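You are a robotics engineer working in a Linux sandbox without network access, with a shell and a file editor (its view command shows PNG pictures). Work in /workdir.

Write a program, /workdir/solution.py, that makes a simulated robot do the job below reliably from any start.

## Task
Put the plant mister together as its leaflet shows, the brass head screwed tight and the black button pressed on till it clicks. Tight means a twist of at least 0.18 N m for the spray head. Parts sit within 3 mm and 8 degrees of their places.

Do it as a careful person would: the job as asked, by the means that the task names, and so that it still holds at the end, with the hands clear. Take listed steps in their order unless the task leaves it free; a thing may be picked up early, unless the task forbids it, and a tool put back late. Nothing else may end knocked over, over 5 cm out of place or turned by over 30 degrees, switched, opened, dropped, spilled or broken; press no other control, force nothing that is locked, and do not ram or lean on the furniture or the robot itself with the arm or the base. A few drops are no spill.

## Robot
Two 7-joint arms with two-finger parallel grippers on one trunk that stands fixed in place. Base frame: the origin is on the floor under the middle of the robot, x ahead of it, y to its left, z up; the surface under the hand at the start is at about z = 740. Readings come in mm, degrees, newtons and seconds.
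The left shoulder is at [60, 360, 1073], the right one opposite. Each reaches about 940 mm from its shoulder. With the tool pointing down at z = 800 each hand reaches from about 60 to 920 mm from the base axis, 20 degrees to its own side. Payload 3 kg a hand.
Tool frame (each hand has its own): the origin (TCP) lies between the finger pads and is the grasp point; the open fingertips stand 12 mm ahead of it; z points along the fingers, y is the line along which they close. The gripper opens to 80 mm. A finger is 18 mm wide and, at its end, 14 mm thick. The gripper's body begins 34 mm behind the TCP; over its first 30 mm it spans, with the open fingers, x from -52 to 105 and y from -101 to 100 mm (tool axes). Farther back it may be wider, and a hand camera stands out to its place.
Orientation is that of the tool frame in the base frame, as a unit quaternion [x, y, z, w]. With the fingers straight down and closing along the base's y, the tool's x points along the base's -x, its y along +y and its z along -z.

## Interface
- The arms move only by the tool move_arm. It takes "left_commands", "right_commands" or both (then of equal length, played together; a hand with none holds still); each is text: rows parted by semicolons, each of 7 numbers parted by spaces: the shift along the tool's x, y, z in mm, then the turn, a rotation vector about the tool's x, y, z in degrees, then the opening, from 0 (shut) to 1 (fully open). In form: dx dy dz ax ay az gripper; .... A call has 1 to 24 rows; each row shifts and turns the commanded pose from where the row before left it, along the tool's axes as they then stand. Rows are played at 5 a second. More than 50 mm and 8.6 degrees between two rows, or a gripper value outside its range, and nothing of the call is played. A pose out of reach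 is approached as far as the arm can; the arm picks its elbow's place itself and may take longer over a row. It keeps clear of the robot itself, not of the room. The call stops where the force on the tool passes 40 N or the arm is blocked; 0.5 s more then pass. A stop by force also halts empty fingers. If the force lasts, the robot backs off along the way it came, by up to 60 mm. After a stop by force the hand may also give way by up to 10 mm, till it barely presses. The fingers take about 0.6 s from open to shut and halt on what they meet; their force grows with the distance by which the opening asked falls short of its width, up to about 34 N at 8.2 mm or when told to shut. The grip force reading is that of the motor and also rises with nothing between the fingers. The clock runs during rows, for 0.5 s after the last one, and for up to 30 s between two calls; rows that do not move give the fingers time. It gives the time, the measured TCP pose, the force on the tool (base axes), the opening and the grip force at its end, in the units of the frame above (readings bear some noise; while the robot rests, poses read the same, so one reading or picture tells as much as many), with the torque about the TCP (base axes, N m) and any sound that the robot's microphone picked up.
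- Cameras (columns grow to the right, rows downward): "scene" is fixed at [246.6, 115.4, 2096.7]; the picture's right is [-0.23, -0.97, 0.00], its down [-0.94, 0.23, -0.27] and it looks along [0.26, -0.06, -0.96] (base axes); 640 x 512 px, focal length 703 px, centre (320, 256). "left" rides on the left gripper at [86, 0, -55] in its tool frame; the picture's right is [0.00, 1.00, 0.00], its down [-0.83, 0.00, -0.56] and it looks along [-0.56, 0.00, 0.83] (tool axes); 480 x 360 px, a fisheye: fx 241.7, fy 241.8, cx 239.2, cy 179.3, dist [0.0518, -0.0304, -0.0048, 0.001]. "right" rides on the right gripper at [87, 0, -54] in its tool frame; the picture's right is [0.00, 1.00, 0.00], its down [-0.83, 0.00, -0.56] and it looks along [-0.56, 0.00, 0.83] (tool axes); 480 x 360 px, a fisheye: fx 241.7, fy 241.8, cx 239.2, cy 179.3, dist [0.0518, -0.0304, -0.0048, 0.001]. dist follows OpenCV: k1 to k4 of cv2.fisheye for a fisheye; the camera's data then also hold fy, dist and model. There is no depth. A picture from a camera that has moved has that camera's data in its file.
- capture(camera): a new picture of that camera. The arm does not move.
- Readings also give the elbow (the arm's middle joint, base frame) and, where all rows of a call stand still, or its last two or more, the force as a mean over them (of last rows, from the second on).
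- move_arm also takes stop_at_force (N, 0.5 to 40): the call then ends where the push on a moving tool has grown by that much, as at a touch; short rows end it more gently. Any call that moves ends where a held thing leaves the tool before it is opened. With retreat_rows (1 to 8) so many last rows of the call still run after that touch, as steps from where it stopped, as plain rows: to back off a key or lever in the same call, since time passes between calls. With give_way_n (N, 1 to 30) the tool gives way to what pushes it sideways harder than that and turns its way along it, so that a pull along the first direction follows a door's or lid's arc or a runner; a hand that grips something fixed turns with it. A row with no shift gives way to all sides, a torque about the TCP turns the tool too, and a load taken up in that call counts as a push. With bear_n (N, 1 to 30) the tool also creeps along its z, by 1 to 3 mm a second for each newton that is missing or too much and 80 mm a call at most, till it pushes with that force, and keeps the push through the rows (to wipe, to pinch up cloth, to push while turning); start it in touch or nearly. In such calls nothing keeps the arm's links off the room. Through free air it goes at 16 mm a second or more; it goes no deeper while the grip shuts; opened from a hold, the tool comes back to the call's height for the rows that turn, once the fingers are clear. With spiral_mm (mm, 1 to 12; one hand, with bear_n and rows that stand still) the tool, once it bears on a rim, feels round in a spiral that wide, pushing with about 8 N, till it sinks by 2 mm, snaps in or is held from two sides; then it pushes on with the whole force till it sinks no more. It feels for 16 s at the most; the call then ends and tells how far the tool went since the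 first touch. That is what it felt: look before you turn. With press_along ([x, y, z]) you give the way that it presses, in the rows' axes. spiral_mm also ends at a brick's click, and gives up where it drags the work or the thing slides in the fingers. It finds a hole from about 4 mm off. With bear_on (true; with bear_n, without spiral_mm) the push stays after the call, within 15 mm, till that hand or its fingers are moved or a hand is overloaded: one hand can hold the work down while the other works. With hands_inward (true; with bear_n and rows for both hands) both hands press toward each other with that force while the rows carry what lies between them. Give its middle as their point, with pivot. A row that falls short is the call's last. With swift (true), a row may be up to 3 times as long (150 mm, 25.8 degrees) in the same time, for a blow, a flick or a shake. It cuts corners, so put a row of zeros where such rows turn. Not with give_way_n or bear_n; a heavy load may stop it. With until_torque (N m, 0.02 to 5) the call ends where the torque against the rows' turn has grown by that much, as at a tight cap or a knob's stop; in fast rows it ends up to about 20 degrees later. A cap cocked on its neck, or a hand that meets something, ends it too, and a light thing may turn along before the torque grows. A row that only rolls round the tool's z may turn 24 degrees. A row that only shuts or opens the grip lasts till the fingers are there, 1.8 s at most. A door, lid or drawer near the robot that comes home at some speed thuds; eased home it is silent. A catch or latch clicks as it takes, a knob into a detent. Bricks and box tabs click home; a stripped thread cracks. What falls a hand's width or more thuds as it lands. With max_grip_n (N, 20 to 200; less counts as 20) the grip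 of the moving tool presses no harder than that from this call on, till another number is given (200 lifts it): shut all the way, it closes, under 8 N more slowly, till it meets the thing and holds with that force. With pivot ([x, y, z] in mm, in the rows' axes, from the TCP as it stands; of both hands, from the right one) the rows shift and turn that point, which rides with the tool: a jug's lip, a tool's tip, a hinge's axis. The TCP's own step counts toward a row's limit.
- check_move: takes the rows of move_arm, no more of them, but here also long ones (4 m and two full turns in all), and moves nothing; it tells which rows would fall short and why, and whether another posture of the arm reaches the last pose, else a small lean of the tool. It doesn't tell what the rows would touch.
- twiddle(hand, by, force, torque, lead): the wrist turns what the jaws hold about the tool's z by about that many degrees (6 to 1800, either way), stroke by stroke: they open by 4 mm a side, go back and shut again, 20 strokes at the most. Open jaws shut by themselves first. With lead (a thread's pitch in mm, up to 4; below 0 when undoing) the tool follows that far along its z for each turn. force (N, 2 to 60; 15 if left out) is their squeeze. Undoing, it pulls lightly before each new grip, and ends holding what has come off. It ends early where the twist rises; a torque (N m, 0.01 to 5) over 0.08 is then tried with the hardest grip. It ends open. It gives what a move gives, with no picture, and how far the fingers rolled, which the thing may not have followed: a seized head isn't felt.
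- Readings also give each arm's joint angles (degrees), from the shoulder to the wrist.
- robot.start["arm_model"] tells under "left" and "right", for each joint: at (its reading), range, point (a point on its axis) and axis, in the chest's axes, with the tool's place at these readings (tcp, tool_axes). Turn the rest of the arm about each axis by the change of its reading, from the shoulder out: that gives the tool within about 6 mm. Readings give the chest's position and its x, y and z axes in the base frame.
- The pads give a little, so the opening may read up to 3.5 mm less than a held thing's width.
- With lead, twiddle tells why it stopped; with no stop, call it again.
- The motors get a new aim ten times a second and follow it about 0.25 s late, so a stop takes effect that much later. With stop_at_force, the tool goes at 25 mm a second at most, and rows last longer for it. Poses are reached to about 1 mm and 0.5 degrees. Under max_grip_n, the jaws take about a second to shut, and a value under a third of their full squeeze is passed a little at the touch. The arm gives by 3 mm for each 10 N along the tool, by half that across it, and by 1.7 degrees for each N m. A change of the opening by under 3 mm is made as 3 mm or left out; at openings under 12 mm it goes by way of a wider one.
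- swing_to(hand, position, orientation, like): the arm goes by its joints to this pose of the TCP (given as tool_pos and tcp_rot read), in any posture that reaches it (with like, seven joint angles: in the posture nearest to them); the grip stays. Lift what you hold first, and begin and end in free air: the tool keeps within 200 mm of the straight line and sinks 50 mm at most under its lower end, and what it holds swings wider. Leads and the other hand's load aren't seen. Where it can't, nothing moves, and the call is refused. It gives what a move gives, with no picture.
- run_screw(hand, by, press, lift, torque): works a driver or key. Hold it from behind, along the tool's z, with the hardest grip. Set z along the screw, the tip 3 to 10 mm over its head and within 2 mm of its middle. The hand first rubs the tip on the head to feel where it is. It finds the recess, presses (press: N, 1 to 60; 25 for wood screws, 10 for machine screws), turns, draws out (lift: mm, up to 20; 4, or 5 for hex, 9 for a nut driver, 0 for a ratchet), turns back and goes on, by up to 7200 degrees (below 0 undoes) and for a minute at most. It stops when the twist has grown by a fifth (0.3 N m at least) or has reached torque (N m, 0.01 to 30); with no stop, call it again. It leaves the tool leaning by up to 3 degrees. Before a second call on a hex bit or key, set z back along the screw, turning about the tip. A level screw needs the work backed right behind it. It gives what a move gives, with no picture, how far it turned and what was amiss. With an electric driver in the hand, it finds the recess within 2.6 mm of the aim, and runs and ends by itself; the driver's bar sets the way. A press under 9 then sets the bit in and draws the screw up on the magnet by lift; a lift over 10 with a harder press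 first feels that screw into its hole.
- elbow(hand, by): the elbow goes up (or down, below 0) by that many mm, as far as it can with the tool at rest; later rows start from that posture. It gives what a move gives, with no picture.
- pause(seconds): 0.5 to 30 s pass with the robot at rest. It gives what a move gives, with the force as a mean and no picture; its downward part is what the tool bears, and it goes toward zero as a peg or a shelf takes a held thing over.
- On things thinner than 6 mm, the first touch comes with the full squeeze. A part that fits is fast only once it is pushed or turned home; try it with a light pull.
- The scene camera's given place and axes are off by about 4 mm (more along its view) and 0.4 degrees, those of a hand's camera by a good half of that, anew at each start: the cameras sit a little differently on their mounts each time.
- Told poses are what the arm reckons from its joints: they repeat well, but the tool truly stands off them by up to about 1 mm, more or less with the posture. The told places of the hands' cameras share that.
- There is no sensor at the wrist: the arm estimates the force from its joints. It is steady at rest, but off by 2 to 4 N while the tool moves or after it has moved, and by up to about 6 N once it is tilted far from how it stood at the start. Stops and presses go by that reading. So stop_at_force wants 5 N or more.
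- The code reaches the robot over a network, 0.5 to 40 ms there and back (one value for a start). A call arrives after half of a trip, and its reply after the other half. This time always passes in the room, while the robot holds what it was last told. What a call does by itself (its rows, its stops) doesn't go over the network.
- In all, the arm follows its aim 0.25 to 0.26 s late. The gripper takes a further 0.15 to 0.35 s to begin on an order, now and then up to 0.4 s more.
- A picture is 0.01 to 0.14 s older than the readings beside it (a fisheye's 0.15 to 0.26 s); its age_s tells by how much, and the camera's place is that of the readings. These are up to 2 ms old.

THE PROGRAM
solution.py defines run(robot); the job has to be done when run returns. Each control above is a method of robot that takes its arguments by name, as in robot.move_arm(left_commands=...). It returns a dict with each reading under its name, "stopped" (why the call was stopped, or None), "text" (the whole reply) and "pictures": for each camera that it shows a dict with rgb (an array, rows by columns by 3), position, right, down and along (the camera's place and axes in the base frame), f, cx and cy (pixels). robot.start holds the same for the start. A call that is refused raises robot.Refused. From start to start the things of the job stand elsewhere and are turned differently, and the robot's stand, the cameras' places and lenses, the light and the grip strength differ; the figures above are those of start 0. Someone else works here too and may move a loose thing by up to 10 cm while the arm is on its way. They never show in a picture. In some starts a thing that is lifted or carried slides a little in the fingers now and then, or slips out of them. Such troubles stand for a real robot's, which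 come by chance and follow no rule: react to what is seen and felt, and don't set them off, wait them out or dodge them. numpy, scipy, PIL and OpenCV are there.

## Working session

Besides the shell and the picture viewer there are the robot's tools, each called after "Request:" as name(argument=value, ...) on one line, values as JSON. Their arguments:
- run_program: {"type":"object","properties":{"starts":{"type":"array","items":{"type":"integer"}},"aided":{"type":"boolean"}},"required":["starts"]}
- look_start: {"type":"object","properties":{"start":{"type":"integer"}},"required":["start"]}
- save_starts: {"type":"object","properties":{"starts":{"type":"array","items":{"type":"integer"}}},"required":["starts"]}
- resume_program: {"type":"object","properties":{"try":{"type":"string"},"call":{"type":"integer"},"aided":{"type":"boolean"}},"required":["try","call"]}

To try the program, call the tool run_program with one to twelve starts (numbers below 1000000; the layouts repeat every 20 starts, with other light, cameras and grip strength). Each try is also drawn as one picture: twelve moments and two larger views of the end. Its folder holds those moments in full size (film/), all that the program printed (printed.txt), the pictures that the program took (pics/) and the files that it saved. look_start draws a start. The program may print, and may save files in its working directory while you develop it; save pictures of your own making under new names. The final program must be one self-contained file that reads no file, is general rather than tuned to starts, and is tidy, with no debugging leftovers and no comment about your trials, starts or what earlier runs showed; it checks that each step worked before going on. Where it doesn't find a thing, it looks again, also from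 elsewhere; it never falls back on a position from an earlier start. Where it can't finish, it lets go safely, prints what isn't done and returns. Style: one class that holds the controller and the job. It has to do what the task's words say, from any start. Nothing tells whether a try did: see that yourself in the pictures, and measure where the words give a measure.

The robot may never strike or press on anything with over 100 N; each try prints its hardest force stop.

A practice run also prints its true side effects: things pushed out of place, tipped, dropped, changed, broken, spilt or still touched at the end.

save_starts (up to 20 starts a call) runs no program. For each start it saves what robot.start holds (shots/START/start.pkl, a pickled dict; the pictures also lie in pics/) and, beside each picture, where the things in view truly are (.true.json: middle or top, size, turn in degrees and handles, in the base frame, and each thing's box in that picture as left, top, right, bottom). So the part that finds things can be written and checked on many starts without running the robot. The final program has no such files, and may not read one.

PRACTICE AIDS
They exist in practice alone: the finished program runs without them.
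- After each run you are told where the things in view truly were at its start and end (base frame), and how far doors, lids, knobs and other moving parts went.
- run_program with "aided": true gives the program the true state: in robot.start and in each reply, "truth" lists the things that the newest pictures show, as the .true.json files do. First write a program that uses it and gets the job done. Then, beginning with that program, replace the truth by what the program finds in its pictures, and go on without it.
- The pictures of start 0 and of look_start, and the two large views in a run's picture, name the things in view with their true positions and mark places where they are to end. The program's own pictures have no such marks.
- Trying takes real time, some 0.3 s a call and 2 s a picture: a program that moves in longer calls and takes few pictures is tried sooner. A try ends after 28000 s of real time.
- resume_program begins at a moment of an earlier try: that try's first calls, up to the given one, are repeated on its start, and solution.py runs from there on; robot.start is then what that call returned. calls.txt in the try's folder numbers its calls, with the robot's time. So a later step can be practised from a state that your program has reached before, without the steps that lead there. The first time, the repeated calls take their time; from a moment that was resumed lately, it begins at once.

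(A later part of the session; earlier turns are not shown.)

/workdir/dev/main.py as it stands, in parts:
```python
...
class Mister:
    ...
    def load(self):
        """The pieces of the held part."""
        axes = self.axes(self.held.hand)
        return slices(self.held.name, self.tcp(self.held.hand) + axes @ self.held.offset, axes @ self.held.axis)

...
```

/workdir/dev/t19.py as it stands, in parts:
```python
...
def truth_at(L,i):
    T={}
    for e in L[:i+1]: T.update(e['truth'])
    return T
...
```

```bash
cd /workdir; sed -n 420,860p dev/main.py
```

```text
    return angles[ndimage.gaussian_filter1d(score, 2, mode='wrap').argmax()]


def chart_leaflet(views):
    """How high the leaflet stands over each place of the table; it leans back from its front edge."""
    paper = vote(views, GRID, lambda view, pixels: sample(view.tints[GREY] * (1 - view.tints[BLACK]), pixels))
    paper = ndimage.binary_opening((paper > 0.6) & (GRID[..., 0] > 600), np.ones((3, 12)))
    return np.minimum(np.cumsum(np.maximum.accumulate(paper), 0) * CELL * LEAFLET_SLOPE, 270)


def chart_clutter(views, region):
    """Where in this region the copper frames of someone else's work stand."""
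    copper = vote(views, GRID + 30 * UP, lambda view, at: sample(cv2.dilate(view.tints[BRASS], np.ones((9, 9))), at))
    return ndimage.binary_erosion(ndimage.binary_dilation((copper > 0.6) & region, np.ones((45, 7))), np.ones((39, 1)))


class Mister:
    """The controller and the job. A step that goes wrong raises RuntimeError and is tried again after a fresh look."""

    def __init__(self, robot):
        self.robot = robot
        self.readings = dict(robot.start)
        self.opening = dict.fromkeys(SHOULDER, 1.0)
        self.yaw = dict.fromkeys(SHOULDER, 0.0)
        self.cameras = {hand: calibrate(robot.start['pictures'][hand], self.tcp(hand), self.axes(hand),
                                        self.width(hand)) for hand in SHOULDER}
        self.at = {}  # the base of the bottle, and of each part that is not on it yet
        self.up = dict.fromkeys(PARTS, UP)  # their axes
        self.handled = set()  # parts that have been in a hand or out of sight, so that they may have toppled
        self.mistaken = []  # places where a fallen part seemed to be, but was not
        self.tried = []  # the grips that have missed since the last one that held
        self.first_tints = {}  # what the first picture from each place of the survey showed
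        self.stack = {'bottle': 0.0}  # the parts put together so far, with their heights
        self.nozzle = 0.0  # its direction
        self.turned = 0.0  # how far the head has been run down
        self.tight = False
        self.wood = self.leaflet = self.clutter = None  # charts of the table
        self.rack = None
        self.held = self.hold = None

    # Moving

    def call(self, control, **arguments):
        try:
            reply = control(**arguments)
        except self.robot.Refused as refusal:
            raise RuntimeError(f'a move was refused: {refusal}') from refusal
        self.readings.update(reply)
        return reply

    def tcp(self, hand):
        return np.array(self.readings[hand + '_tool_pos'], float)

    def axes(self, hand):
        return Rotation.from_quat(self.readings[hand + '_tcp_rot']).as_matrix()

    def width(self, hand):
        return self.readings[hand + '_width']

    def angles(self, hand):
        """The yaw, unwound to follow the wrist, and the lean."""
        axes = self.axes(hand)
        yaw = self.yaw[hand] + wrap(bearing(axes[:, 1]) - 90 - self.yaw[hand])
        return np.array([yaw, 90 + np.degrees(np.arctan2(axes[2, 2], axes[2, 0]))])

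    def play(self, hand, rows, **options):
        text = '; '.join(' '.join(f'{value:.3f}' for value in [*row, self.opening[hand]]) for row in rows)
        reply = self.call(self.robot.move_arm, **{hand + '_commands': text}, **options)
        self.yaw[hand] = self.angles(hand)[0]
        return reply

    def glide(self, hand, to, yaw=None, lean=None, step=40, **options):
        """Goes straight toward a pose and gives the last reply, also where it was stopped."""
        start, axes, first = self.tcp(hand), self.axes(hand), self.angles(hand)
        last = np.array([first[0] if yaw is None else yaw, first[1] if lean is None else lean])
        count = int(max(np.linalg.norm(to - start) / step, np.linalg.norm(last - first) / 8)) + 1
        rows = []
        for angles in np.linspace(first, last, count + 1)[1:]:
            turn = Rotation.from_matrix(axes.T @ tool_axes(*angles))
            rows.append([*(axes.T @ (to - start) / count), *turn.as_rotvec(degrees=True)])
            axes = tool_axes(*angles)
        for index in range(0, count, 20):
            reply = self.play(hand, rows[index:index + 20], **options)
            if reply['stopped']:
                break
        return reply

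    def move(self, hand, to, yaw=None, lean=None, within=2.0, **options):
        """Goes straight to a pose, and makes up for what it fell short."""
        for _ in range(2):
            stopped = self.glide(hand, to, yaw, lean, **options)['stopped']
            if stopped:
                raise RuntimeError(f'the {hand} hand was stopped: {stopped}')
            miss = np.linalg.norm(self.tcp(hand) - to)
            if miss < within:
                return
        if miss > 4:
            raise RuntimeError(f'the {hand} hand fell {miss:.0f} mm short')

    def roll(self, hand, by):
        """Turns the hand clockwise about its own axis, in calls that keep the yaw unambiguous."""
        calls = int(abs(by) / 170) + 1
        rows = int(abs(by) / calls / 15) + 1
        for _ in range(calls):
            stopped = self.play(hand, [[0, 0, 0, 0, 0, by / calls / rows]] * rows)['stopped']
            if stopped:
                raise RuntimeError(f'the {hand} hand was stopped: {stopped}')

    def jaws(self, hand, width):
        self.opening[hand] = min(width / 80, 1.0)
        return self.play(hand, [STILL])[hand + '_width']

    def travel(self, hand, to, yaw, lean=0.0):
        """Goes up, across over everything on the table, and down."""
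        leaning = self.angles(hand)[1] > LOW_LEAN
        if self.tcp(hand)[2] < TRAVEL - 5:
            self.move(hand, raised(self.tcp(hand), TRAVEL - TABLE), within=160 if leaning else 80)
        if leaning:
            self.move(hand, raised(self.tcp(hand), TRAVEL - TABLE), lean=0, within=20)
        self.move(hand, raised(to, max(to[2], TRAVEL) - TABLE), yaw, lean)
        if to[2] < TRAVEL:
            self.move(hand, to, yaw, lean)

    def park(self, hand):
        """Takes a hand aside, and sets the arm's posture right, which drifts from trip to trip."""
        if np.linalg.norm(self.tcp(hand) - PARK[hand]) > 10:
            self.travel(hand, PARK[hand], 0.0)
            if abs(self.readings[hand + '_joint angles'] - np.array(PARK_POSTURE)).max() > 30 and not self.holds(hand):
                self.swing(hand, PARK[hand], 0.0, 0.0, PARK_POSTURE)

    def make_room(self, hand):
        self.park(OTHER[hand])

    def swing(self, hand, to, yaw, lean, posture):
        orientation = Rotation.from_matrix(tool_axes(yaw, lean)).as_quat()
        self.call(self.robot.swing_to, hand=hand, position=to.tolist(), orientation=orientation.tolist(), like=posture)
        self.yaw[hand] = yaw

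    # Looking

    def look(self, hand):
        self.call(self.robot.pause, seconds=0.5)
        picture = self.call(self.robot.capture, camera=hand)['pictures'][hand]
        held = self.load() if self.holds(hand) else []
        return make_view(picture, self.cameras[hand], self.tcp(hand), self.axes(hand), self.width(hand), held)

    def load(self):
        """The pieces of the held part."""
        axes = self.axes(self.held.hand)
        return slices(self.held.name, self.tcp(self.held.hand) + axes @ self.held.offset, axes @ self.held.axis)

    def pieces(self, name):
        """A part as it rests; the bottle with all that shows on it."""
        base, axis = self.at[name], self.up[name]
        if name != 'bottle':
            return slices(name, base, axis)
        cover = self.stack['head'] + PARTS['head'].length if 'head' in self.stack else NECK_TOP
        return [(points, tint) for part, height in self.stack.items()
                for points, tint in slices(part, base + height * axis, axis, bores='head' not in self.stack)
                if part not in RACKED or points[-1, 2] > base[2] + cover]

    def slot(self, name):
        along = (RACKED.index(name) - 1) * RACK_PITCH
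        return raised(self.rack.centre + along * unit(self.rack.yaw), PARTS[name].rest)

    def on_rack(self, points):
        along, across = ((points - self.rack.centre) @ unit(self.rack.yaw + turn) for turn in (0, 90))
        return (abs(along) < RACK_SIZE[0] / 2 + 2) & (abs(across) < RACK_SIZE[1] / 2 + 2)

    def floor(self, name):
        """The height below which the rack hides a part."""
        sunk = name in RACKED and 3 < self.at[name][2] - TABLE < RACK_TOP - 2 and tilt(self.up[name]) < 45
        return RACK_RIM if sunk else 0

    def track(self, views, name, shift=15):
        """Corrects the place of a part, and the nozzle's direction with it. False where it is not there any more."""
        place = fit(views, self.pieces(name), self.at[name], (shift, shift, 0), self.floor(name))
        if place.score < 0.3:
            return False
        self.at[name] = place.base
        if name == ('bottle' if 'head' in self.stack else 'head') and abs(self.up[name][2]) > 0.9:
            brass = [piece for piece in self.pieces(name) if piece[1] == BRASS]
            base = place.base + self.stack.get('head', 0) * UP
            self.nozzle = find_nozzle(views, base, self.up[name], brass, self.nozzle)
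        return True

    def survey(self):
        """Finds all parts from above, from other places if need be. A part that was seen before and is not needed yet
        may stay hidden for now."""
        views = []
        for near, far, side in ((560, 610, 170), (480, 660, 260), (640, 520, 90)):
            for hand, sign in (('left', 1), ('right', -1)):
                self.make_room(hand)
                if not self.holds(hand):
                    self.opening[hand] = 1.0
                for x, y, yaw in ((far, side, -10), (near, 20, 10)):
                    self.travel(hand, np.array([x, sign * y, 1040.0]), sign * yaw, 10)
                    view = self.look(hand)
                    view.before = self.first_tints.get((hand, x))
                    self.first_tints.setdefault((hand, x), view.tints)
                    views.append(view)
            missing = self.identify(views)
            if 'spring' in missing and 'barrel' in self.stack and self.check_spring(hand):
                missing = self.identify(views)
            if not missing:
                return
        if self.clutter is not None:
            self.handled |= set(missing) - {'bottle'}
            missing = [name for name in missing if name not in self.at or name in ('bottle', *self.remaining()[:1])]
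        if missing:
            raise RuntimeError(f'the {missing[0]} is nowhere to be seen')

    def identify(self, views):
        """Notes the table and the parts that the views show. Gives the names of those that they don't."""
        self.wood = vote(views, GRID, lambda view, pixels: sample(view.wood, pixels))
        if self.clutter is None:
            self.leaflet = chart_leaflet(views)
        region = (ndimage.uniform_filter(self.wood, 31) > 0.3) & (self.leaflet < 12)
        if 'barrel' not in self.stack:
            self.find_rack(views, region)
        if self.rack is None or not self.find(views, 'bottle', region):
            return ['bottle' if self.rack else 'rack']
        self.check_stack(views)
        loose = [name for name in PARTS if name not in self.stack and not (self.held and self.held.name == name)]
        missing = [name for name in loose if not self.find(views, name, region)]
        if 'head' not in missing:
            self.track(views, 'bottle' if 'head' in self.stack else 'head', 3)
        if self.clutter is None and not missing:
            ours = np.any([self.leaflet > 0, *(apart(GRID, base) < 100 for base in self.at.values())], 0)
            self.clutter = chart_clutter(views, ~ours)
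        return missing

    def check_stack(self, views):
        """Strikes off the newest part if it does not sit on the bottle, or adds one that has slipped into its place."""
        newest, following = list(self.stack)[-1], next((name for name in PARTS if name not in self.stack), None)
        if not self.sits(views, newest):
            del self.stack[newest]
        elif following in self.handled - {'spring', 'button'} and not self.held and self.sits(views, following):
            self.add_to_stack(following)

    def add_to_stack(self, name):
        self.stack[name] = PARTS[name].seat
        self.at.pop(name, None)
        if name == 'head':
            self.turned = 0.0

    def find(self, views, name, region):
        """Notes the likeliest pose of a part, if the views show it."""
        part = PARTS[name]
        if name in self.handled:
            known = [piece for other in self.at if other != name for piece in self.pieces(other)]
            views = [masked(view, known) for view in views]
        places = self.as_laid_out(views, name, region)
        if name in self.handled:
            places += self.as_fallen(views, name, region)
        if not places:
            return False
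        best = max(places, key=lambda place: place.score + 0.04 * (tilt(place.axis) < 0.1)
                   - apart(place.base, self.at.get(name, place.base)) / 1500)
        base, axis = best.base, best.axis if tilt(best.axis) > 4 else UP
        if name == 'button' and name in self.handled:
            middle = base + part.length / 2 * axis
            axis = button_axis(views, middle, axis)
            base = middle - part.length / 2 * axis
        if name in RACKED and name not in self.handled:
            self.rack.centre += base - self.slot(name)
        self.at[name], self.up[name] = base, axis
        return True

    def as_laid_out(self, views, name, region):
        """The places where a part seems to stand as it was laid out: in the rack, or on the table."""
        enough = {'barrel': 0.2, 'button': 0.68}.get(name, 0.4)
        if name not in RACKED:
            places = search(views, name, region)
        else:
            places = [fit_part(views, name, self.slot(name), (8, 8, 0), RACK_RIM)]
            if places[0].score < enough and name not in self.handled:
                places = search(views, name, region, PARTS[name].rest, floor=RACK_RIM)
        return [place for place in places if place.score >= enough]

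    def as_fallen(self, views, name, region):
        """The places where a part seems to lean in its slot, to stand or lie on the table or the rack, or to be
        propped up."""
        part, places = PARTS[name], []
        region = region & np.any([apart(GRID, shoulder) < REACH + 100 for shoulder in SHOULDER.values()], 0)
        region &= ~np.any([self.clutter, *(apart(GRID, spot) < 20 for spot in self.mistaken)], 0)
        if part.sway:
            places += [fit_part(views, name, self.slot(name), (6, 6, 0), RACK_RIM, UP, (part.sway, part.sway, 0))]
        places += search(changes(views) if name in RACKED else views, name, region, 0, (UP, -UP))
        places += search(changes(views), name, region, 0, fan(part.slope))
        for axes in ((UP, -UP), fan(part.slope)):
            places += search(views, name, region & self.on_rack(GRID), RACK_TOP, axes)
        if name not in ('spring', 'button') and all(place.score < 0.55 for place in places):
            for slope in (0.55, -0.55):
                places += search(changes(views), name, region, 0, fan(slope))
        return [place for place in places if place.score >= (0.28 if views[0].before else 0.35)]

    def find_rack(self, views, region):
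        """The rack is where a barrel, a spring and a plunger stand in a row."""
        best = 1.1
        for barrel, plunger in product(*(search(views, name, region, PARTS[name].rest, floor=RACK_RIM)
                                         for name in ('barrel', 'plunger'))):
            if abs(apart(barrel.base, plunger.base) - 2 * RACK_PITCH) < 12:
                middle = raised((barrel.base + plunger.base) / 2, PARTS['spring'].rest)
                spring = fit_part(views, 'spring', middle, (6, 6, 0), RACK_RIM)
                if barrel.score + spring.score + plunger.score > best:
                    best = barrel.score + spring.score + plunger.score
                    self.rack = SimpleNamespace(centre=spring.base, yaw=bearing(plunger.base - barrel.base))

    def examine(self, hand, name):
        """Looks at a part from close by and from three sides, to tell how it rests."""
        points, clearance, views = corners(self.pieces(name)), self.obstacles(), []
        middle = points.mean(0)
        spot = middle + (SHOULDER[hand] - middle) * max(1 - REACH / apart(middle, SHOULDER[hand]), 0)
        self.opening[hand] = 1.0
        for yaw in bearing(middle - SHOULDER[hand]) + np.array([-80, 0, 80]):
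            height = headroom(clearance, hand_points(spot * [1, 1, 0], yaw, 0, 80), points[:, 2].max() + 55)
            self.travel(hand, raised(spot, height - TABLE), yaw)
            views.append(self.look(hand))
        if not self.find(views, name, apart(GRID, middle) < max(0.7 * PARTS[name].length, 40)):
            self.mistaken.append(middle)
            raise RuntimeError(f'the {name} is not where it seemed to be')
        if name == 'head':
            self.track(views, name, 2)

    def sits(self, views, name):
        """Whether a part shows at its place on the bottle; at another height it would seem to be off the axis."""
        if name in ('bottle', 'spring'):
            return True
        floor = self.top(name) + 1 if name in RACKED else 0
        seat = raised(self.at['bottle'], self.stack.get(name, PARTS[name].seat))
        place = fit_part(views, name, seat, (12, 12, 0), floor)
        return place.score > 0.25 and apart(place.base, self.at['bottle']) < 7

    def check_spring(self, hand):
        """Looks straight down the barrel, from several sides if need be, and notes whether the spring is in it."""
        self.stack.pop('spring', None)
        mouth = raised(self.at['bottle'], self.top())
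        for turn in (80, 120, -80):
            yaw = bearing(mouth - SHOULDER[hand]) + turn * INWARD[hand]
            self.travel(hand, raised(mouth - tool_axes(yaw) @ self.cameras[hand].mount, TRAVEL - TABLE), yaw)
            if coil_light(self.look(hand), mouth) > 0.08:
                self.add_to_stack('spring')
                return True
        return False

    def top(self, but=None):
        """The height of the assembly."""
        return max(height + PARTS[name].length for name, height in self.stack.items() if name != but)

    # Planning

    def obstacles(self, *without):
        """Gives a function that tells the clearance of points from everything on the table but these things; where
        they lie inside something, it is negative."""
        tops = np.maximum(self.leaflet, 160.0 * self.clutter)
        tops[self.on_rack(GRID)] = 0 if 'rack' in without else RACK_TOP
        for name in set(self.at) - set(without):
            pieces = [points for points, _ in self.pieces(name)]
            if name == 'head':
                nozzle = self.at[name] + NOZZLE_HEIGHT * self.up[name] + 4 * UP
                pieces += [nozzle + np.outer([d, d + 4], unit(self.nozzle)) for d in np.arange(20, NOZZLE_REACH - 4, 4)]
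            for points in pieces:
                inside = apart(GRID, points.mean(0)) < apart(points, points.mean(0)).max() + 2
                tops[inside] = np.maximum(tops[inside], points[:, 2].max() - TABLE)
        rows, columns, levels = np.nonzero(tops[..., None] > np.arange(0, 270, CELL))
        tree = cKDTree(GRID[rows, columns] + (levels[:, None] + 1) * CELL * UP)

        def clearance(points):
            below = ndimage.map_coordinates(tops, ((points - GRID[0, 0])[:, :2] / CELL).T, order=0)
            height = (points[:, 2] - TABLE - below)[below > 0].min(initial=0)
            return height or min(tree.query(points, distance_upper_bound=30)[0].min(), 30)
        return clearance

    def stretch(self, hand, place):
        """How far a hand has to reach to take something from this place to the bottle."""
        return max(apart(spot, SHOULDER[hand]) for spot in (place, self.at['bottle']))

    def nearer_hand(self, place):
        return min(SHOULDER, key=lambda hand: self.stretch(hand, place))

    def standing_grips(self, name, heading):
        """The grips on a part that stands upright. The head's nozzle passes between the fingers or points at one.
        A hand that leans one way reaches farther; the other way, it carries its wrist higher."""
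        part = PARTS[name]
        for yaw, lean in product(heading + np.arange(-100, 101, 4.0), (0, FAR_LEAN, HIGH_LEAN)):
            skew = abs(wrap(self.nozzle - yaw, 180)) if name == 'head' else 0
            extra = NOZZLE_REACH - part.width / 2 if skew >= 88 else 0
            if skew <= 40 or extra:
                yield SimpleNamespace(yaw=yaw, lean=lean, upright=lean, width=part.width + extra, gap=26,
                                      shift=(part.grip + abs(lean) / 8) * UP + extra / 2 * unit(self.nozzle),
                                      cost=(abs(yaw - heading / 2) + skew) / 20 + abs(lean))

    def toppled_grips(self, name, support):
        """The grips on a toppled part. The best let the hand hold it upright; the next best let it roll the part
        toward upright and put it down at the lean `release`; the others only serve to lay it elsewhere."""
        part, axis = PARTS[name], self.up[name]
        slant, ways = tilt(axis), []
        if name in ('head', 'button') or slant > 90 - LEAST_LEAN:
            sides = (120, 135, 225, 240) if name == 'head' else range(0, 360, 15)  # clear of the nozzle
            turns = [180] if slant < 175 else self.nozzle - bearing(axis) + np.array(sides)
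            level = 11 if name == 'button' and slant < 135 else 6
            for turn, lean in product(turns, (LEAST_LEAN, LEAST_LEAN / 2, 0)):
                if not 50 < lean + slant - MOST_LEAN < 70:  # from there it would fall back
                    ways += [(turn, lean, level, None, min(lean + slant, MOST_LEAN), 2 + lean / 15)]
        else:
            ways += [(180, min(90 - slant, 0), part.grip, min(slant, 90), None, 0)]
            ways += [(0, 0, part.grip, -slant, None, 0)] * int(slant < 45)
        for lean in (0, -25, 25, 45) if 45 <= slant < 175 else ():
            levels = (6,) if name == 'head' else (6, part.length / 2, part.grip)
            cost = 4 + abs(lean) / 30
            ways += [(turn, lean, level, None, lean, cost) for turn in (0, 180) for level in levels]
            skewed = (50, 130, 230, 310) if name == 'barrel' else (90, 270) if part.length < 66 else ()
            ways += [(turn, lean, part.length * (0.7 if turn % 90 else 0.5), None, lean, cost + 3) for turn in skewed]
        for turn, lean, level, upright, release, cost in ways:
            shift = level * axis
            shift[2] = max(shift[2], support + 1 - hand_points(0, 0, lean, 0)[:, 2].min() - self.at[name][2])
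            width = 2 * np.interp(level + np.arange(-7, 8), *part.profile.T).max() - 0.5
            if turn % 180 and slant < 175:
                cosine, sine = abs(unit(turn)[:2])
                width = (width + 18 * sine) / cosine if turn % 90 else part.length
            yield SimpleNamespace(yaw=bearing(axis) + turn, lean=lean, upright=upright, release=release, width=width,
                                  gap=16, shift=shift, cost=cost - shift[2] / 30)

    def grips(self, hand, name):
        """The grips that this hand reaches; the less room one has, the more it costs. Its `upright` is the lean that
        then holds the part upright."""
        heading, support = bearing(self.at[name] - SHOULDER[hand]), corners(self.pieces(name))[:, 2].min()
        clearance = self.obstacles(name, *['rack'] * int(support > TABLE + RACK_TOP - 3))
        standing = tilt(self.up[name]) < 2
        for grip in self.standing_grips(name, heading) if standing else self.toppled_grips(name, support):
            tcp = self.at[name] + grip.shift
            grip.yaw, grip.opening = unwind(hand, tcp, grip.yaw, grip.lean), min(grip.width + grip.gap, 80)
            if grip.yaw is None:
                continue
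            grip.room = clearance(hand_points(tcp, grip.yaw, grip.lean, grip.opening))
            wrist_room = clearance(wrist_points(hand, tcp, grip.yaw, grip.lean))
            for room, plenty in ((grip.room, 22 if standing else 10), (wrist_room, 10)):
                grip.cost += 10 * (room < 3) - min(room, plenty)
            grip.cost += 12 * sum(abs(grip.yaw - old.yaw) + abs(grip.lean - old.lean) < 12 for old in self.tried)
            yield grip
```

```bash
cd /workdir; sed -n 860,1290p dev/main.py
```

```text
            yield grip

    def choose_grip(self, hand, name):
        grip = min(self.grips(hand, name), key=lambda grip: grip.cost, default=None)
        if grip is None:
            raise RuntimeError(f'the {name} is out of reach')
        return grip

    def choose_hand(self, name):
        """The nearer hand, unless the other one has a much better grip."""
        near = self.nearer_hand(self.at[name])
        if self.stretch(OTHER[near], self.at[name]) > REACH:
            return near
        return min(SHOULDER, key=lambda hand: min((grip.cost for grip in self.grips(hand, name)), default=np.inf)
                   + 12 * (hand != near))

    def choose_hold(self, base, clearance):
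        """The heading from which the left hand has the most room to hold a bottle from the side, and that room."""
        options = []
        for offset in range(-50, -19, 5):
            heading = bearing(base - SHOULDER['left']) + offset
            room = min(clearance(hand_points(raised(base, HOLD_HEIGHT) - back * unit(heading), heading, HOLD_LEAN, 80))
                       for back in (7, 30, 55))
            options.append((min(room, 25) - abs(offset + 30) / 20, heading, room))
        return max(options)[1:]

    def workable(self, base, clearance, margin):
        """Whether both hands reach a bottle here, with room to turn the head and to hold the bottle."""
        if not all(470 < apart(base, shoulder) < REACH - margin for shoulder in SHOULDER.values()):
            return False
        ring = raised(base, CROWN_GRIP + 35) + 110 * unit(np.arange(0, 360, 10))
        return min(clearance(ring), self.choose_hold(base, clearance)[1]) > 12 + margin / 2

    def free_spots(self, name):
        """Places on the bare table, the best first: away from other things, and near the part."""
        bare = ndimage.minimum_filter(ndimage.uniform_filter(self.wood, 15), 15) > 0.5
        bare |= apart(GRID, self.at[name]) < 60
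        spots = GRID[::5, ::5][bare[::5, ::5]]
        spots = spots[(abs(spots[:, 0] - 600) <= 100) & (abs(spots[:, 1]) < 280)]
        others = [base for other, base in self.at.items() if other != name]
        others += [self.rack.centre + d * unit(self.rack.yaw) for d in (-65, 0, 65)]
        gaps = np.min([apart(spots, other) for other in others], 0)
        order = np.argsort(apart(spots, self.at[name]) / 5 - np.minimum(gaps, 140))
        return spots[order][gaps[order] > 85]

    def spot_for(self, turn, lean):
        """A free place where the held part can be put down and taken up again by its top, and the hand's yaw for
        putting it down: about `turn` from the heading."""
        name, hand = self.held.name, self.held.hand
        clearance, top = self.obstacles(name), self.held.offset + PARTS[name].grip * self.held.axis
        for least, spot, slack in product((25, 12, 6), self.free_spots(name), (0, -25, 25)):
            tcp = spot + 15 * UP
            yaw = unwind(hand, tcp, bearing(spot - SHOULDER[hand]) + turn + slack, lean)
            if yaw is not None and apart(spot, SHOULDER[hand]) < REACH:
                axes, taker = tool_axes(yaw, lean), self.nearer_hand(spot)
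                axis = axes @ self.held.axis
                next_lean = LEAST_LEAN if name in ('head', 'button') and tilt(axis) > 50 else 0
                again = arm_points(taker, raised(tcp + axes @ top, 15), bearing(axis) + 180, next_lean, 40)
                wrists = [wrist_points(hand, tcp, yaw, way) for way in np.linspace(self.held.grip.lean, lean, 5)]
                if all(clearance(points) > least for points in (hand_points(tcp, yaw, lean, 80), again, *wrists)):
                    return spot, yaw
        raise RuntimeError(f'there is no room to put the {name} down')

    # Handling

    def reach_for(self, hand, name):
        """Hovers over a part until two looks agree on its place. Gives the grip to take it with."""
        for _ in range(6):
            self.make_room(hand)
            if name in self.handled:
                self.examine(hand, name)
            grip, nozzle = self.choose_grip(hand, name), self.nozzle
            self.opening[hand] = grip.opening / 80
            self.travel(hand, raised(self.at[name] + grip.shift, TRAVEL - TABLE), grip.yaw, grip.lean)
            if name in self.handled:
                return grip
            for height in (TRAVEL - TABLE, (self.at[name] + grip.shift)[2] - TABLE + 45):
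                expected = self.at[name]
                self.move(hand, raised(expected + grip.shift, height), grip.yaw, grip.lean, **caution(grip.room))
                if not self.track([self.look(hand)], name):
                    self.survey()
                    break
                if apart(self.at[name], expected) > 8 or abs(wrap(self.nozzle - nozzle)) > 8:
                    break
            else:
                return grip
        raise RuntimeError(f'the {name} does not stay in one place')

    def pick(self, hand, name):
        """Shuts the fingers on a part, which centres it between them, and notes how they hold it."""
        grip = self.reach_for(hand, name)
        tcp = self.at[name] + grip.shift
        self.tried.append(grip)
        self.move(hand, tcp + 20 * UP, grip.yaw, grip.lean, within=0.8, **caution(grip.room))
        self.handled.add(name)
        self.move(hand, tcp, grip.yaw, grip.lean, step=2 if caution(grip.room) else 10, stop_at_force=15)
        width = self.jaws(hand, 0)
        if abs(width - grip.width) > 4:
            self.jaws(hand, grip.opening)
            raise RuntimeError(f'the fingers shut to {width:.0f} mm on the {name}')
        self.tried = []
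        into_tool = self.axes(hand).T
        offset = into_tool @ (tcp - self.tcp(hand)) * [1, 0, 1] - into_tool @ grip.shift
        self.held = SimpleNamespace(name=name, hand=hand, grip=grip, width=width, offset=offset,
                                    axis=into_tool @ self.up[name])

    def holds(self, hand):
        return self.held is not None and self.held.hand == hand and abs(self.width(hand) - self.held.width) < 5

    def grip_for(self, base, yaw, lean):
        """Where the TCP has to be for the held part to be at this base."""
        return base - tool_axes(yaw, lean) @ self.held.offset

    def carry(self, goal, yaw):
        """Takes the held part through the air at its grip's lean, no higher than the things on the way need."""
        hand, lean = self.held.hand, self.held.grip.lean
        start, swept = self.tcp(hand), []
        load = (corners(self.load())[::7] - start) @ self.axes(hand)
        for tcp, turn in zip(np.linspace(start, goal, 16) * [1, 1, 0], np.linspace(self.yaw[hand], yaw, 16)):
            swept += [arm_points(hand, tcp, turn, lean, self.width(hand)), tcp + load @ tool_axes(turn, lean).T]
        height = headroom(self.obstacles(self.held.name), np.vstack(swept), max(start[2], goal[2]))
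        self.move(hand, raised(start, height - TABLE), step=25)
        self.move(hand, raised(goal, height - TABLE), yaw, lean, step=25)
        if height > goal[2]:
            self.move(hand, goal, yaw, lean, step=25)

    def let_go(self, rise):
        """Opens the hand and takes it up; a hand that leans far first backs out from under the nozzle."""
        hand = self.held.hand
        beneath = self.held.name == 'head' and self.angles(hand)[1] > LOW_LEAN
        self.jaws(hand, 80 if beneath else self.width(hand) + 20)
        self.held = None
        if beneath:
            self.move(hand, self.tcp(hand) - 35 * self.axes(hand)[:, 2], within=15, step=15)
        self.move(hand, self.tcp(hand) + rise * UP, within=15)

    def set_down(self, base, yaw, lean):
        name, hand = self.held.name, self.held.hand
        self.at[name], self.up[name] = base, tool_axes(yaw, lean) @ self.held.axis
        tcp = self.grip_for(base, yaw, lean)
        above = tcp + (25 + self.floor(name)) * UP
        self.carry(above, yaw)
        self.move(hand, above, yaw, lean)
        if lean > LOW_LEAN:  # the elbow sinks as the hand leans, and the forearm would meet the table
            self.call(self.robot.elbow, hand=hand, by=200)
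        self.glide(hand, tcp - UP, yaw, lean, step=3, stop_at_force=8)
        self.let_go(45)

    def upright_pose(self, base):
        """The yaw and lean at which the hand holds its part upright over this place."""
        hand, lean = self.held.hand, self.held.grip.upright
        heading = bearing(base - SHOULDER[hand])
        return heading / 2 if FAR_LEAN <= lean <= HIGH_LEAN else heading + SIDEWAYS * INWARD[hand], lean

    def lay_out(self):
        """Puts the held part on a free place: rolled toward upright, or else with its top toward the shoulder."""
        name, hand, grip = self.held.name, self.held.hand, self.held.grip
        turn = SIDEWAYS * INWARD[hand] if grip.release > grip.lean else grip.yaw + 180 - bearing(self.up[name])
        spot, yaw = self.spot_for(turn, grip.release)
        axes = tool_axes(yaw, grip.release)
        base = axes @ self.held.offset
        points = np.vstack([corners(slices(name, base, axes @ self.held.axis)), hand_points(0, yaw, grip.release, 0)])
        self.set_down(spot + base - points[:, 2].min() * UP, yaw, grip.release)

    def take(self, name):
        """Picks a part up so that the hand can hold it upright; where it rests badly, it is first put down better."""
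        for _ in range(5):
            self.pick(self.choose_hand(name), name)
            if self.held.grip.upright is not None:
                return
            self.lay_out()
        raise RuntimeError(f'the {name} does not come to rest where the hand can take it')

    # The job

    def stand_bottle(self):
        """Moves the bottle where it can't be worked on as it rests."""
        clearance = self.obstacles('bottle', *RACKED, 'head')
        if tilt(self.up['bottle']) < 4 and self.workable(self.at['bottle'], clearance, 0):
            return
        spot = next((spot for spot in self.free_spots('bottle') if self.workable(spot, clearance, 15)), None)
        if spot is None:
            raise RuntimeError('there is no room to work on the bottle')
        self.take('bottle')
        hand = self.held.hand
        self.set_down(spot, *self.upright_pose(spot))
        self.up['bottle'] = UP
        self.move(hand, self.tcp(hand), lean=0)
        if not self.track([self.look(hand)], 'bottle'):
            raise RuntimeError('the bottle does not stand where it was put')

    def aim(self):
        """Brings the held part over the bottle, and gives the hand's yaw and lean for lowering it."""
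        hand, height = self.held.hand, self.top() + 22 + PARTS[self.held.name].profile[0, 1]
        for _ in range(5):
            expected = self.at['bottle']
            yaw, lean = self.upright_pose(expected)
            self.carry(self.grip_for(raised(expected, height), yaw, lean), yaw)
            view = self.look(hand)
            if not self.track([view], 'bottle'):
                self.survey()
                self.make_room(hand)
            elif apart(self.at['bottle'], expected) < 6:
                pump = [piece for piece in self.pieces('bottle') if piece[1] != GREEN]
                if pump:  # its outline is more exact than that of the clear wall
                    self.at['bottle'] = fit([view], pump, self.at['bottle'], (4, 4, 0), NECK_TOP + 1).base
                return yaw, lean
        raise RuntimeError('the bottle does not stay in one place')

    def lower(self, yaw, lean):
        """Lowers the held part onto the assembly; where it meets a rim, it tries again a little beside that."""
        hand, name = self.held.hand, self.held.name
        release, entry = PARTS[name].release, self.top()
        for x, y in ((0, 0), (1.8, 0), (-1.8, 0), (0, 1.5), (0, -1.5), (3.5, 0), (-3.5, 0), (5, 0), (-5, 0)):
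            foot = self.grip_for(self.at['bottle'] + tool_axes(yaw) @ [x, y, 0], yaw, lean)
            self.move(hand, foot + (entry + 10) * UP, yaw, lean, within=0.6)
            reply = self.glide(hand, foot + release * UP, yaw, lean, step=5, stop_at_force=10)
            if not self.holds(hand):
                raise RuntimeError(f'the {name} slipped out')
            height = self.tcp(hand)[2] - foot[2]
            if name == 'button':
                if not clicked(reply):
                    reply = self.play(hand, [STILL] * 8, bear_n=20)
                if clicked(reply):
                    return
            elif height < release + 10:
                return
            self.move(hand, self.tcp(hand) + (entry + 10 - height) * UP, within=15)
        raise RuntimeError(f'the {name} does not go on')

    def fit_on(self, name):
        """Takes a part to the bottle, and makes sure that it sits there."""
        if name == 'barrel':
            self.stand_bottle()
            self.handled.discard('bottle')
        self.take(name)
        part, hand, gripped = PARTS[name], self.held.hand, self.held.grip.yaw
        self.lower(*self.aim())
        self.add_to_stack(name)
        self.let_go(self.top() + 35 - part.release - part.grip)
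        self.move(hand, self.tcp(hand), lean=0)
        if name == 'head':
            self.nozzle += self.yaw[hand] - gripped
        if not (self.check_spring(hand) if name == 'spring' else self.sits([self.look(hand)], name)):
            raise RuntimeError(f'the {name} does not seem to sit on the bottle')

    def over_head(self, yaw):
        """Hovers with the right hand over the assembly until it is seen to be right below."""
        self.opening['right'] = 0.75
        for _ in range(4):
            expected = self.at['bottle']
            if apart(self.tcp('right'), expected) > 30:
                self.travel('right', raised(expected, 190), yaw)
            elif abs(self.yaw['right'] - yaw) > 30:
                self.roll('right', self.yaw['right'] - yaw)
            self.move('right', raised(expected, 190), yaw, 0)
            if not self.track([self.look('right')], 'bottle'):
                raise RuntimeError('the bottle is not under the hand')
            if apart(self.at['bottle'], expected) < 12:
                return
        raise RuntimeError('the bottle does not stay in one place')

    def grip_head(self, yaw, press):
        """Grips the head with the palm on the plunger, then goes deeper by `press` for the arm to bear down."""
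        self.move('right', raised(self.at['bottle'], CROWN_GRIP), yaw, 0, step=15)
        self.play('right', [STILL] * 4, bear_n=6)
        width = self.jaws('right', 0)
        if not 25 < width < 39:
            raise RuntimeError(f'the fingers shut to {width:.0f} mm on the head')
        self.play('right', [[0, 0, press, 0, 0, 0]])

    def leave_head(self):
        self.jaws('right', 60)
        self.move('right', self.tcp('right') + 55 * UP, within=15)

    def run_down(self, goal):
        """Turns the head, pressed down, past the end of its thread until the nozzle points toward `goal`."""
        self.make_room('right')
        for _ in range(16):
            heading = bearing(self.at['bottle'] - SHOULDER['right'])
            expected = self.nozzle
            yaw = heading + 100 + wrap(expected - heading - 100, 180)
            self.over_head(yaw)
            lag = wrap(self.nozzle - expected)
            self.turned -= lag
            left = max(THREAD_TURN - self.turned, 0)
            left += (self.nozzle - left - goal + 15) % 360 - 15
            if left < 15 and self.turned > THREAD_TURN - 15:
                return
            if abs(wrap(lag, 180)) > 20:
                continue
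            self.grip_head(yaw, 2)
            self.roll('right', min(left, 180, yaw - heading + 105))
            self.turned += yaw - self.yaw['right']
            self.nozzle -= yaw - self.yaw['right']
            self.stack['head'] = np.interp(self.turned, (0, THREAD_TURN), (PARTS['head'].seat, HEAD_DOWN))
            self.leave_head()
        raise RuntimeError('the head does not follow the hand')

    def hold_bottle(self, heading):
        """Grips the bottle from the side with the left hand, its wrist turned over. Gives the head's height."""
        self.make_room('left')
        self.park('left')
        self.opening['left'] = 1.0
        base, forward = self.at['bottle'], unit(heading)
        outward = unit(bearing(base - SHOULDER['left']))
        stage = raised(SHOULDER['left'] + max(apart(base, SHOULDER['left']) - 30, 580) * outward, 350)
        self.swing('left', stage, heading, HOLD_LEAN, HOLD_POSTURE)
        self.hold = SimpleNamespace(stage=stage, back=raised(base, HOLD_HEIGHT) - 55 * forward)
        self.move('left', self.hold.back + 140 * UP, heading, HOLD_LEAN)
        self.move('left', self.hold.back + 30 * UP, heading, HOLD_LEAN, step=20)
        view = self.look('left')
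        seen = fit([view], self.pieces('bottle'), base, (8, 8, 3))
        if seen.score < 0.3 or apart(seen.base, base) > 8:
            raise RuntimeError('the bottle is not in front of the hand')
        self.move('left', self.hold.back, heading, HOLD_LEAN, step=15)
        self.move('left', raised(base, HOLD_HEIGHT) - 7 * forward, heading, HOLD_LEAN, step=15)
        width = self.jaws('left', 0)
        if abs(width - 56) > 5:
            raise RuntimeError(f'the fingers shut to {width:.0f} mm on the bottle')
        home = seen.base + HEAD_DOWN * UP
        return (fit([view], slices('head', home, bores=False), home, (1, 1, 10)).base - seen.base)[2]

    def release_bottle(self):
        self.jaws('left', 80)
        if self.tcp('left')[2] < self.hold.back[2] + 130:
            self.move('left', raised(self.hold.back, self.tcp('left')[2] - TABLE), step=15)
            self.move('left', self.hold.back + 140 * UP)
        self.move('left', self.hold.stage)
        self.swing('left', PARK['left'], 0.0, 0.0, PARK_POSTURE)
        self.hold = None

    def torque(self, *rows):
        """Plays rows with the right hand. Gives the twist between the hands, as the mean of their readings."""
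        reply = self.play('right', rows)
        if reply['stopped']:
            raise RuntimeError(f'the right hand was stopped: {reply["stopped"]}')
        return (reply['right_moment'][2] - reply['left_moment'][2]) / 2

    def twist(self):
        """Turns the head on the held bottle, and gives the highest torque that the hands felt.

        Where the pads slip, a finger comes to push the nozzle; the palm on the plunger keeps the head centred.
        """
        heading = bearing(self.at['bottle'] - SHOULDER['right'])
        self.over_head(heading + 60 + wrap(self.nozzle + 138 - heading - 60))
        yaw = self.yaw['right'] + wrap(self.nozzle + 138 - self.yaw['right'])
        slack = np.mean([self.torque(STILL) for _ in range(3)])
        self.grip_head(yaw, 6)
        felt = twist = 0.0
        for _ in range(13):
            before, felt = felt, self.torque([0, 0, 0, 0, 0, 3], STILL, STILL) - slack
            twist = max(twist, (before + felt) / 2)
            if twist > FIRM:
                break
        self.nozzle -= min(yaw - self.yaw['right'], 8 if twist > TIGHT else 36)
        self.leave_head()
        return twist

    def screw(self):
        heading, _ = self.choose_hold(self.at['bottle'], self.obstacles('bottle'))
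        self.run_down(heading + 55)
        height = self.hold_bottle(heading)
        twist = self.twist()
        self.park('right')
        self.release_bottle()
        if twist < TIGHT or height > HEAD_DOWN + 3.5:
            self.turned = THREAD_TURN - 180
            raise RuntimeError(f'the head is {height - HEAD_DOWN:.0f} mm over its seat and took {twist:.2f} N m')
        self.tight = True

    def clear_hands(self):
        """Lets go of everything, where it is safe, and takes the hands away."""
        if any(map(self.holds, SHOULDER)):
            self.set_down(self.at[self.held.name], self.held.grip.yaw, self.held.grip.lean)
        self.held = None
        for hand in ('right', 'left'):
            if hand == 'left' and self.hold:
                self.release_bottle()
            self.jaws(hand, max(self.width(hand) + 10, 30) if self.tcp(hand)[2] < TRAVEL - 5 else 80)
            self.park(hand)

    def remaining(self):
        """The steps that are still to be done, in the leaflet's order."""
        return [step for step in STEPS if not (self.tight if step == 'screwing' else step in self.stack)]

    def assemble(self):
        failures, in_sight = Counter(), False
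        while self.remaining() or not in_sight:
            step = next(iter(self.remaining()), None)
            try:
                if not in_sight:
                    if failures:
                        self.clear_hands()
                    self.survey()
                    in_sight = True
                elif step == 'screwing':
                    self.screw()
                else:
                    self.fit_on(step)
            except RuntimeError as trouble:
                failures[step] += 1 if in_sight else TRIES / 3
                if failures[step] >= TRIES:
                    raise
                print(f'Trying again: {trouble}.')
                in_sight = False

    def run(self):
        try:
            self.assemble()
            print('The mister is put together.')
        except RuntimeError as trouble:
            undone = ', '.join(STEPS[step] for step in self.remaining()) or 'the last check'
            print(f'Stopped: {trouble}. Not done: {undone}.')
        try:
            self.clear_hands()
        except RuntimeError as trouble:
            print(f'The hands are not clear: {trouble}.')


def run(robot):
    Mister(robot).run()
```

```bash
cd /workdir; ls; ls runs 2>/dev/null | tail -12; cd dev; cat lg.py; cat t44.py; cat t19.py
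```

```text
dev
mkdev.sh
mkdrop.sh
mkfar.sh
mkloop.sh
mkres.sh
pics
runs
shots
solution.py
start0
058_start18
058_start19
058_start2
058_start6
058_start9
059_start19
060_start0
060_start11
060_start12
060_start15
060_start3
060_start8
import pickle,sys,numpy as np
from scipy.spatial.transform import Rotation as Ro
L=pickle.load(open('/workdir/runs/'+sys.argv[1]+'/log.pkl','rb'))
a,b=int(sys.argv[2]),int(sys.argv[3]); parts=sys.argv[4].split(',') if len(sys.argv)>4 else []
for e in L[a:b]:
    if e['kind']=='pause': continue
    tag=e['tag'].split('/'); s=f"{e['n']} {'/'.join(tag[-3:])[-26:]}"
    for h in (sys.argv[5].split(',') if len(sys.argv)>5 else ('left','right')):
        R=Ro.from_quat(e[h+'_tcp_rot']).as_matrix(); yaw=np.degrees(np.arctan2(R[1,1],R[0,1]))-90
        s+=f" |{h[0]}{e[h+'_tool_pos']} y{yaw%360:.0f} w{e[h+'_width']} F{[round(v) for v in e[h+'_force']]} Mz{e[h+'_moment'][2]}"
    for p in parts:
        t=e['truth'].get(p)
        if t: s+=f" {p[:2]}{[int(v) for v in t['centre']]}y{t['yaw']:.0f}t{t['tilt']}"
    print(s.replace(', ',','),(e['stopped'] or '')[:90],e['heard'] or '')
from t19 import *
from t41 import wrist, am
import sys
for r in sys.argv[1:]:
    L=load(f'/workdir/runs/{r}'); T={}
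    for i,e in enumerate(L):
        T.update(e['truth'])
        if (e['stopped'] and 'changed by' not in e['stopped']) or 'short by' in (e['text'] or '') or 'leant' in (e['text'] or ''):
            txt=' '.join([e['stopped'] or '']+[l for l in e['text'].split('\n') if 'short by' in l or 'leant' in l]); h='right' if 'right' in txt else 'left'
            t,R=tool(e,h); j=job_at(L,i); j.readings=e
            w,ax=wrist(e,h,am); d=np.array([*T['bottle']['centre'][:2],912.])-w; s=d@ax
            print(r[4:],i,'/'.join(e['tag'].split('/')[-5:-2]),t.round(),j.angles(h).round(),'wrist',w.round(),'s',round(s),'rad',round(np.linalg.norm(d-s*ax)),txt[-150:].replace('the commanded pose is now the measured one','')[:110])
from t5 import *
import copy
def job_at(L,i):
    j=M.Mister.__new__(M.Mister); vars(j).update(copy.deepcopy({k:v for k,v in L[i]['state'].items() if k not in('first_tints',)})); return j
def views_at(L,C,i,n):
    allc=[k for k,e in enumerate(L) if e['kind']=='capture']; caps=[k for k in allc if k<=i][-n:]
    V=[view(L,k,C)[0] for k in caps]
    if n==4:
        for v,k in zip(V,allc): v.before=view(L,k,C)[0].tints
    return V
def truth_at(L,i):
    T={}
    for e in L[:i+1]: T.update(e['truth'])
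    return T
if __name__=='__main__':
  ims=[]
  for r,i,n,name in (('031_start1',48,4,'barrel'),('031_start1',183,4,'spring'),('031_start2',70,4,'barrel'),('031_start8',51,4,'barrel'),('031_start8',67,3,'barrel'),('031_start5',217,4,'spring')):
    L=load('/workdir/runs/'+r); C=cams(L); V=views_at(L,C,i,n); j=job_at(L,i); c=np.array(truth_at(L,i)[name]['centre'],float); p=M.PARTS[name]
    tb=M.chart(V); region=(M.ndimage.uniform_filter(tb.wood,31)>0.35)&(tb.leaflet<20) if n==4 else M.apart(M.GRID,c)<40
    A=M.unit(np.arange(0,360,22.5))+p.slope*M.UP
    P=M.search(V,name,region,0,(M.UP,-M.UP))+M.search(M.changes(V),name,region,0,A)
    print(r,i,name,' '.join(f"{q.score:.2f}@{M.apart(q.base+q.axis*p.length/2,c):.0f}/t{M.tilt(q.axis):.0f}" for q in sorted(P,key=lambda q:-q.score)[:7]))
    row=[cv2.resize(cv2.getRectSubPix(v.rgb,(130,130),tuple(float(x) for x in M.project(v,c[None])[0])),(170,170)) for v in V]
    ims.append(np.hstack(row))
  mont(ims,'/tmp/a.png',cols=2)
```

```bash
cd /workdir/dev; python3 t44.py 060_start8 | head -8; python3 - <<'E'
from t19 import *
L=load('/workdir/runs/060_start11')
for i,e in enumerate(L):
    if e['kind']=='capture' and i<140:
        st=e['state']; t=truth_at(L,i).get('barrel')
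        print(i,'/'.join(e['tag'].split('/')[-5:-1]), 'at',np.round(st['at'].get('barrel',[0])), 'truth',t and (np.round(t['centre']),t['yaw'],t['tilt']), len(st['mistaken']))
E
ls ../runs/060_start11 ../runs/060_start11/film; cat ../runs/060_start11/printed.txt
```

```text
start8 132 pick/reach_for/travel [ 769.   77. 1009.] [-12.   7.] wrist [ 714.  104. 1226.] s -49 rad 316  left hand out of reach, approached as far as the arm can: row 10 (row 10: the arm is stretched; short by 4.0 
start8 133 pick/reach_for/travel [ 768.   78. 1009.] [-14.   8.] wrist [ 714.  101. 1225.] s -50 rad 315  left hand out of reach, approached as far as the arm can: row 1 (row 1: the arm is stretched; short by 2.0 mm
start8 134 pick/reach_for/travel [ 768.   78. 1009.] [-16.   8.] wrist [ 714.  101. 1225.] s -52 rad 315  left hand out of reach, approached as far as the arm can: row 1 (row 1: the arm is stretched; short by 3.0 mm
start8 171 pick/reach_for/travel [ 770.   77. 1009.] [-11.   7.] wrist [ 713.   99. 1225.] s -44 rad 316  left hand out of reach, approached as far as the arm can: row 10 (row 10: the arm is stretched; short by 3.0 
start8 172 pick/reach_for/travel [ 768.   79. 1008.] [-15.   8.] wrist [ 711.   96. 1226.] s -47 rad 315  left hand out of reach, approached as far as the arm can: row 1 (row 1: the arm is stretched; short by 3.0 mm
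start8 173 pick/reach_for/travel [ 767.   78. 1009.] [-17.   8.] wrist [ 712.   96. 1226.] s -48 rad 316  left hand out of reach, approached as far as the arm can: row 1 (row 1: the arm is stretched; short by 3.0 mm
start8 208 pick/reach_for/travel [ 771.   78. 1009.] [-12.   7.] wrist [ 714.  103. 1226.] s -49 rad 316  left hand out of reach, approached as far as the arm can: row 10 (row 10: the arm is stretched; short by 3.0 
start8 209 pick/reach_for/travel [ 769.   79. 1010.] [-15.   8.] wrist [ 713.  101. 1227.] s -53 rad 317  left hand out of reach, approached as far as the arm can: row 1 (row 1: the arm is stretched; short by 2.0 mm
4 survey at [0] truth (array([578., 205., 807.]), -69.0, 2) 0
7 survey at [0] truth (array([578., 205., 807.]), -69.0, 2) 0
11 survey at [0] truth (array([578., 205., 807.]), -69.0, 2) 0
14 survey at [0] truth (array([578., 205., 807.]), -69.0, 2) 0
20 take/pick/pick/reach_for at [578. 206. 746.] truth (array([578., 205., 807.]), -69.0, 2) 0
23 take/pick/pick/reach_for at [577. 205. 746.] truth (array([578., 205., 807.]), -69.0, 2) 0
38 survey at [578. 205. 746.] truth (array([399., 267., 750.]), 96.0, 91) 0
41 survey at [578. 205. 746.] truth (array([399., 267., 750.]), 96.0, 91) 0
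45 survey at [578. 205. 746.] truth (array([399., 267., 750.]), 96.0, 91) 0
48 survey at [578. 205. 746.] truth (array([399., 267., 750.]), 96.0, 91) 0
53 pick/pick/reach_for/examine at [457. 279. 744.] truth (array([399., 267., 750.]), 96.0, 91) 0
58 pick/pick/reach_for/examine at [457. 279. 744.] truth (array([399., 267., 750.]), 96.0, 91) 0
64 pick/pick/reach_for/examine at [457. 279. 744.] truth (array([399., 267., 750.]), 96.0, 91) 0
71 survey at [457. 279. 744.] truth (array([399., 267., 750.]), 96.0, 91) 1
74 survey at [457. 279. 744.] truth (array([399., 267., 750.]), 96.0, 91) 1
80 survey at [457. 279. 744.] truth (array([399., 267., 750.]), 96.0, 91) 1
83 survey at [457. 279. 744.] truth (array([399., 267., 750.]), 96.0, 91) 1
89 pick/pick/reach_for/examine at [451. 278. 744.] truth (array([399., 267., 750.]), 96.0, 91) 1
94 pick/pick/reach_for/examine at [451. 278. 744.] truth (array([399., 267., 750.]), 96.0, 91) 1
99 pick/pick/reach_for/examine at [451. 278. 744.] truth (array([399., 267., 750.]), 96.0, 91) 1
107 survey at [451. 278. 744.] truth (array([399., 267., 750.]), 96.0, 91) 2
110 survey at [451. 278. 744.] truth (array([399., 267., 750.]), 96.0, 91) 2
114 survey at [451. 278. 744.] truth (array([399., 267., 750.]), 96.0, 91) 2
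117 survey at [451. 278. 744.] truth (array([399., 267., 750.]), 96.0, 91) 2
124 pick/pick/reach_for/examine at [448. 220. 818.] truth (array([399., 267., 750.]), 96.0, 91) 2
129 pick/pick/reach_for/examine at [448. 220. 818.] truth (array([399., 267., 750.]), 96.0, 91) 2
134 pick/pick/reach_for/examine at [448. 220. 818.] truth (array([399., 267., 750.]), 96.0, 91) 2
../runs/060_start11:
calls.txt
dev.txt
film
film.png
log.pkl
pics
printed.txt
solution.py

../runs/060_start11/film:
00_0s.png
01_39s.png
02_55s.png
03_107s.png
04_154s.png
05_223s.png
06_310s.png
07_415s.png
08_617s.png
09_812s.png
10_955s.png
11_1143s.png
Trying again: barrel dropped.
Trying again: the barrel is not where it seemed to be.
Trying again: the barrel is not where it seemed to be.
Trying again: the barrel is not where it seemed to be.
Trying again: the barrel is not where it seemed to be.
Trying again: the barrel is not where it seemed to be.
Trying again: the barrel is not where it seemed to be.
Trying again: the barrel is not where it seemed to be.
Trying again: the barrel is not where it seemed to be.
Trying again: the barrel is not where it seemed to be.
Trying again: the barrel is not where it seemed to be.
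Stopped: the barrel is not where it seemed to be. Not done: the barrel put in, the spring put in, the plunger put in, the head put on, the head screwed tight, the button clicked on.
```

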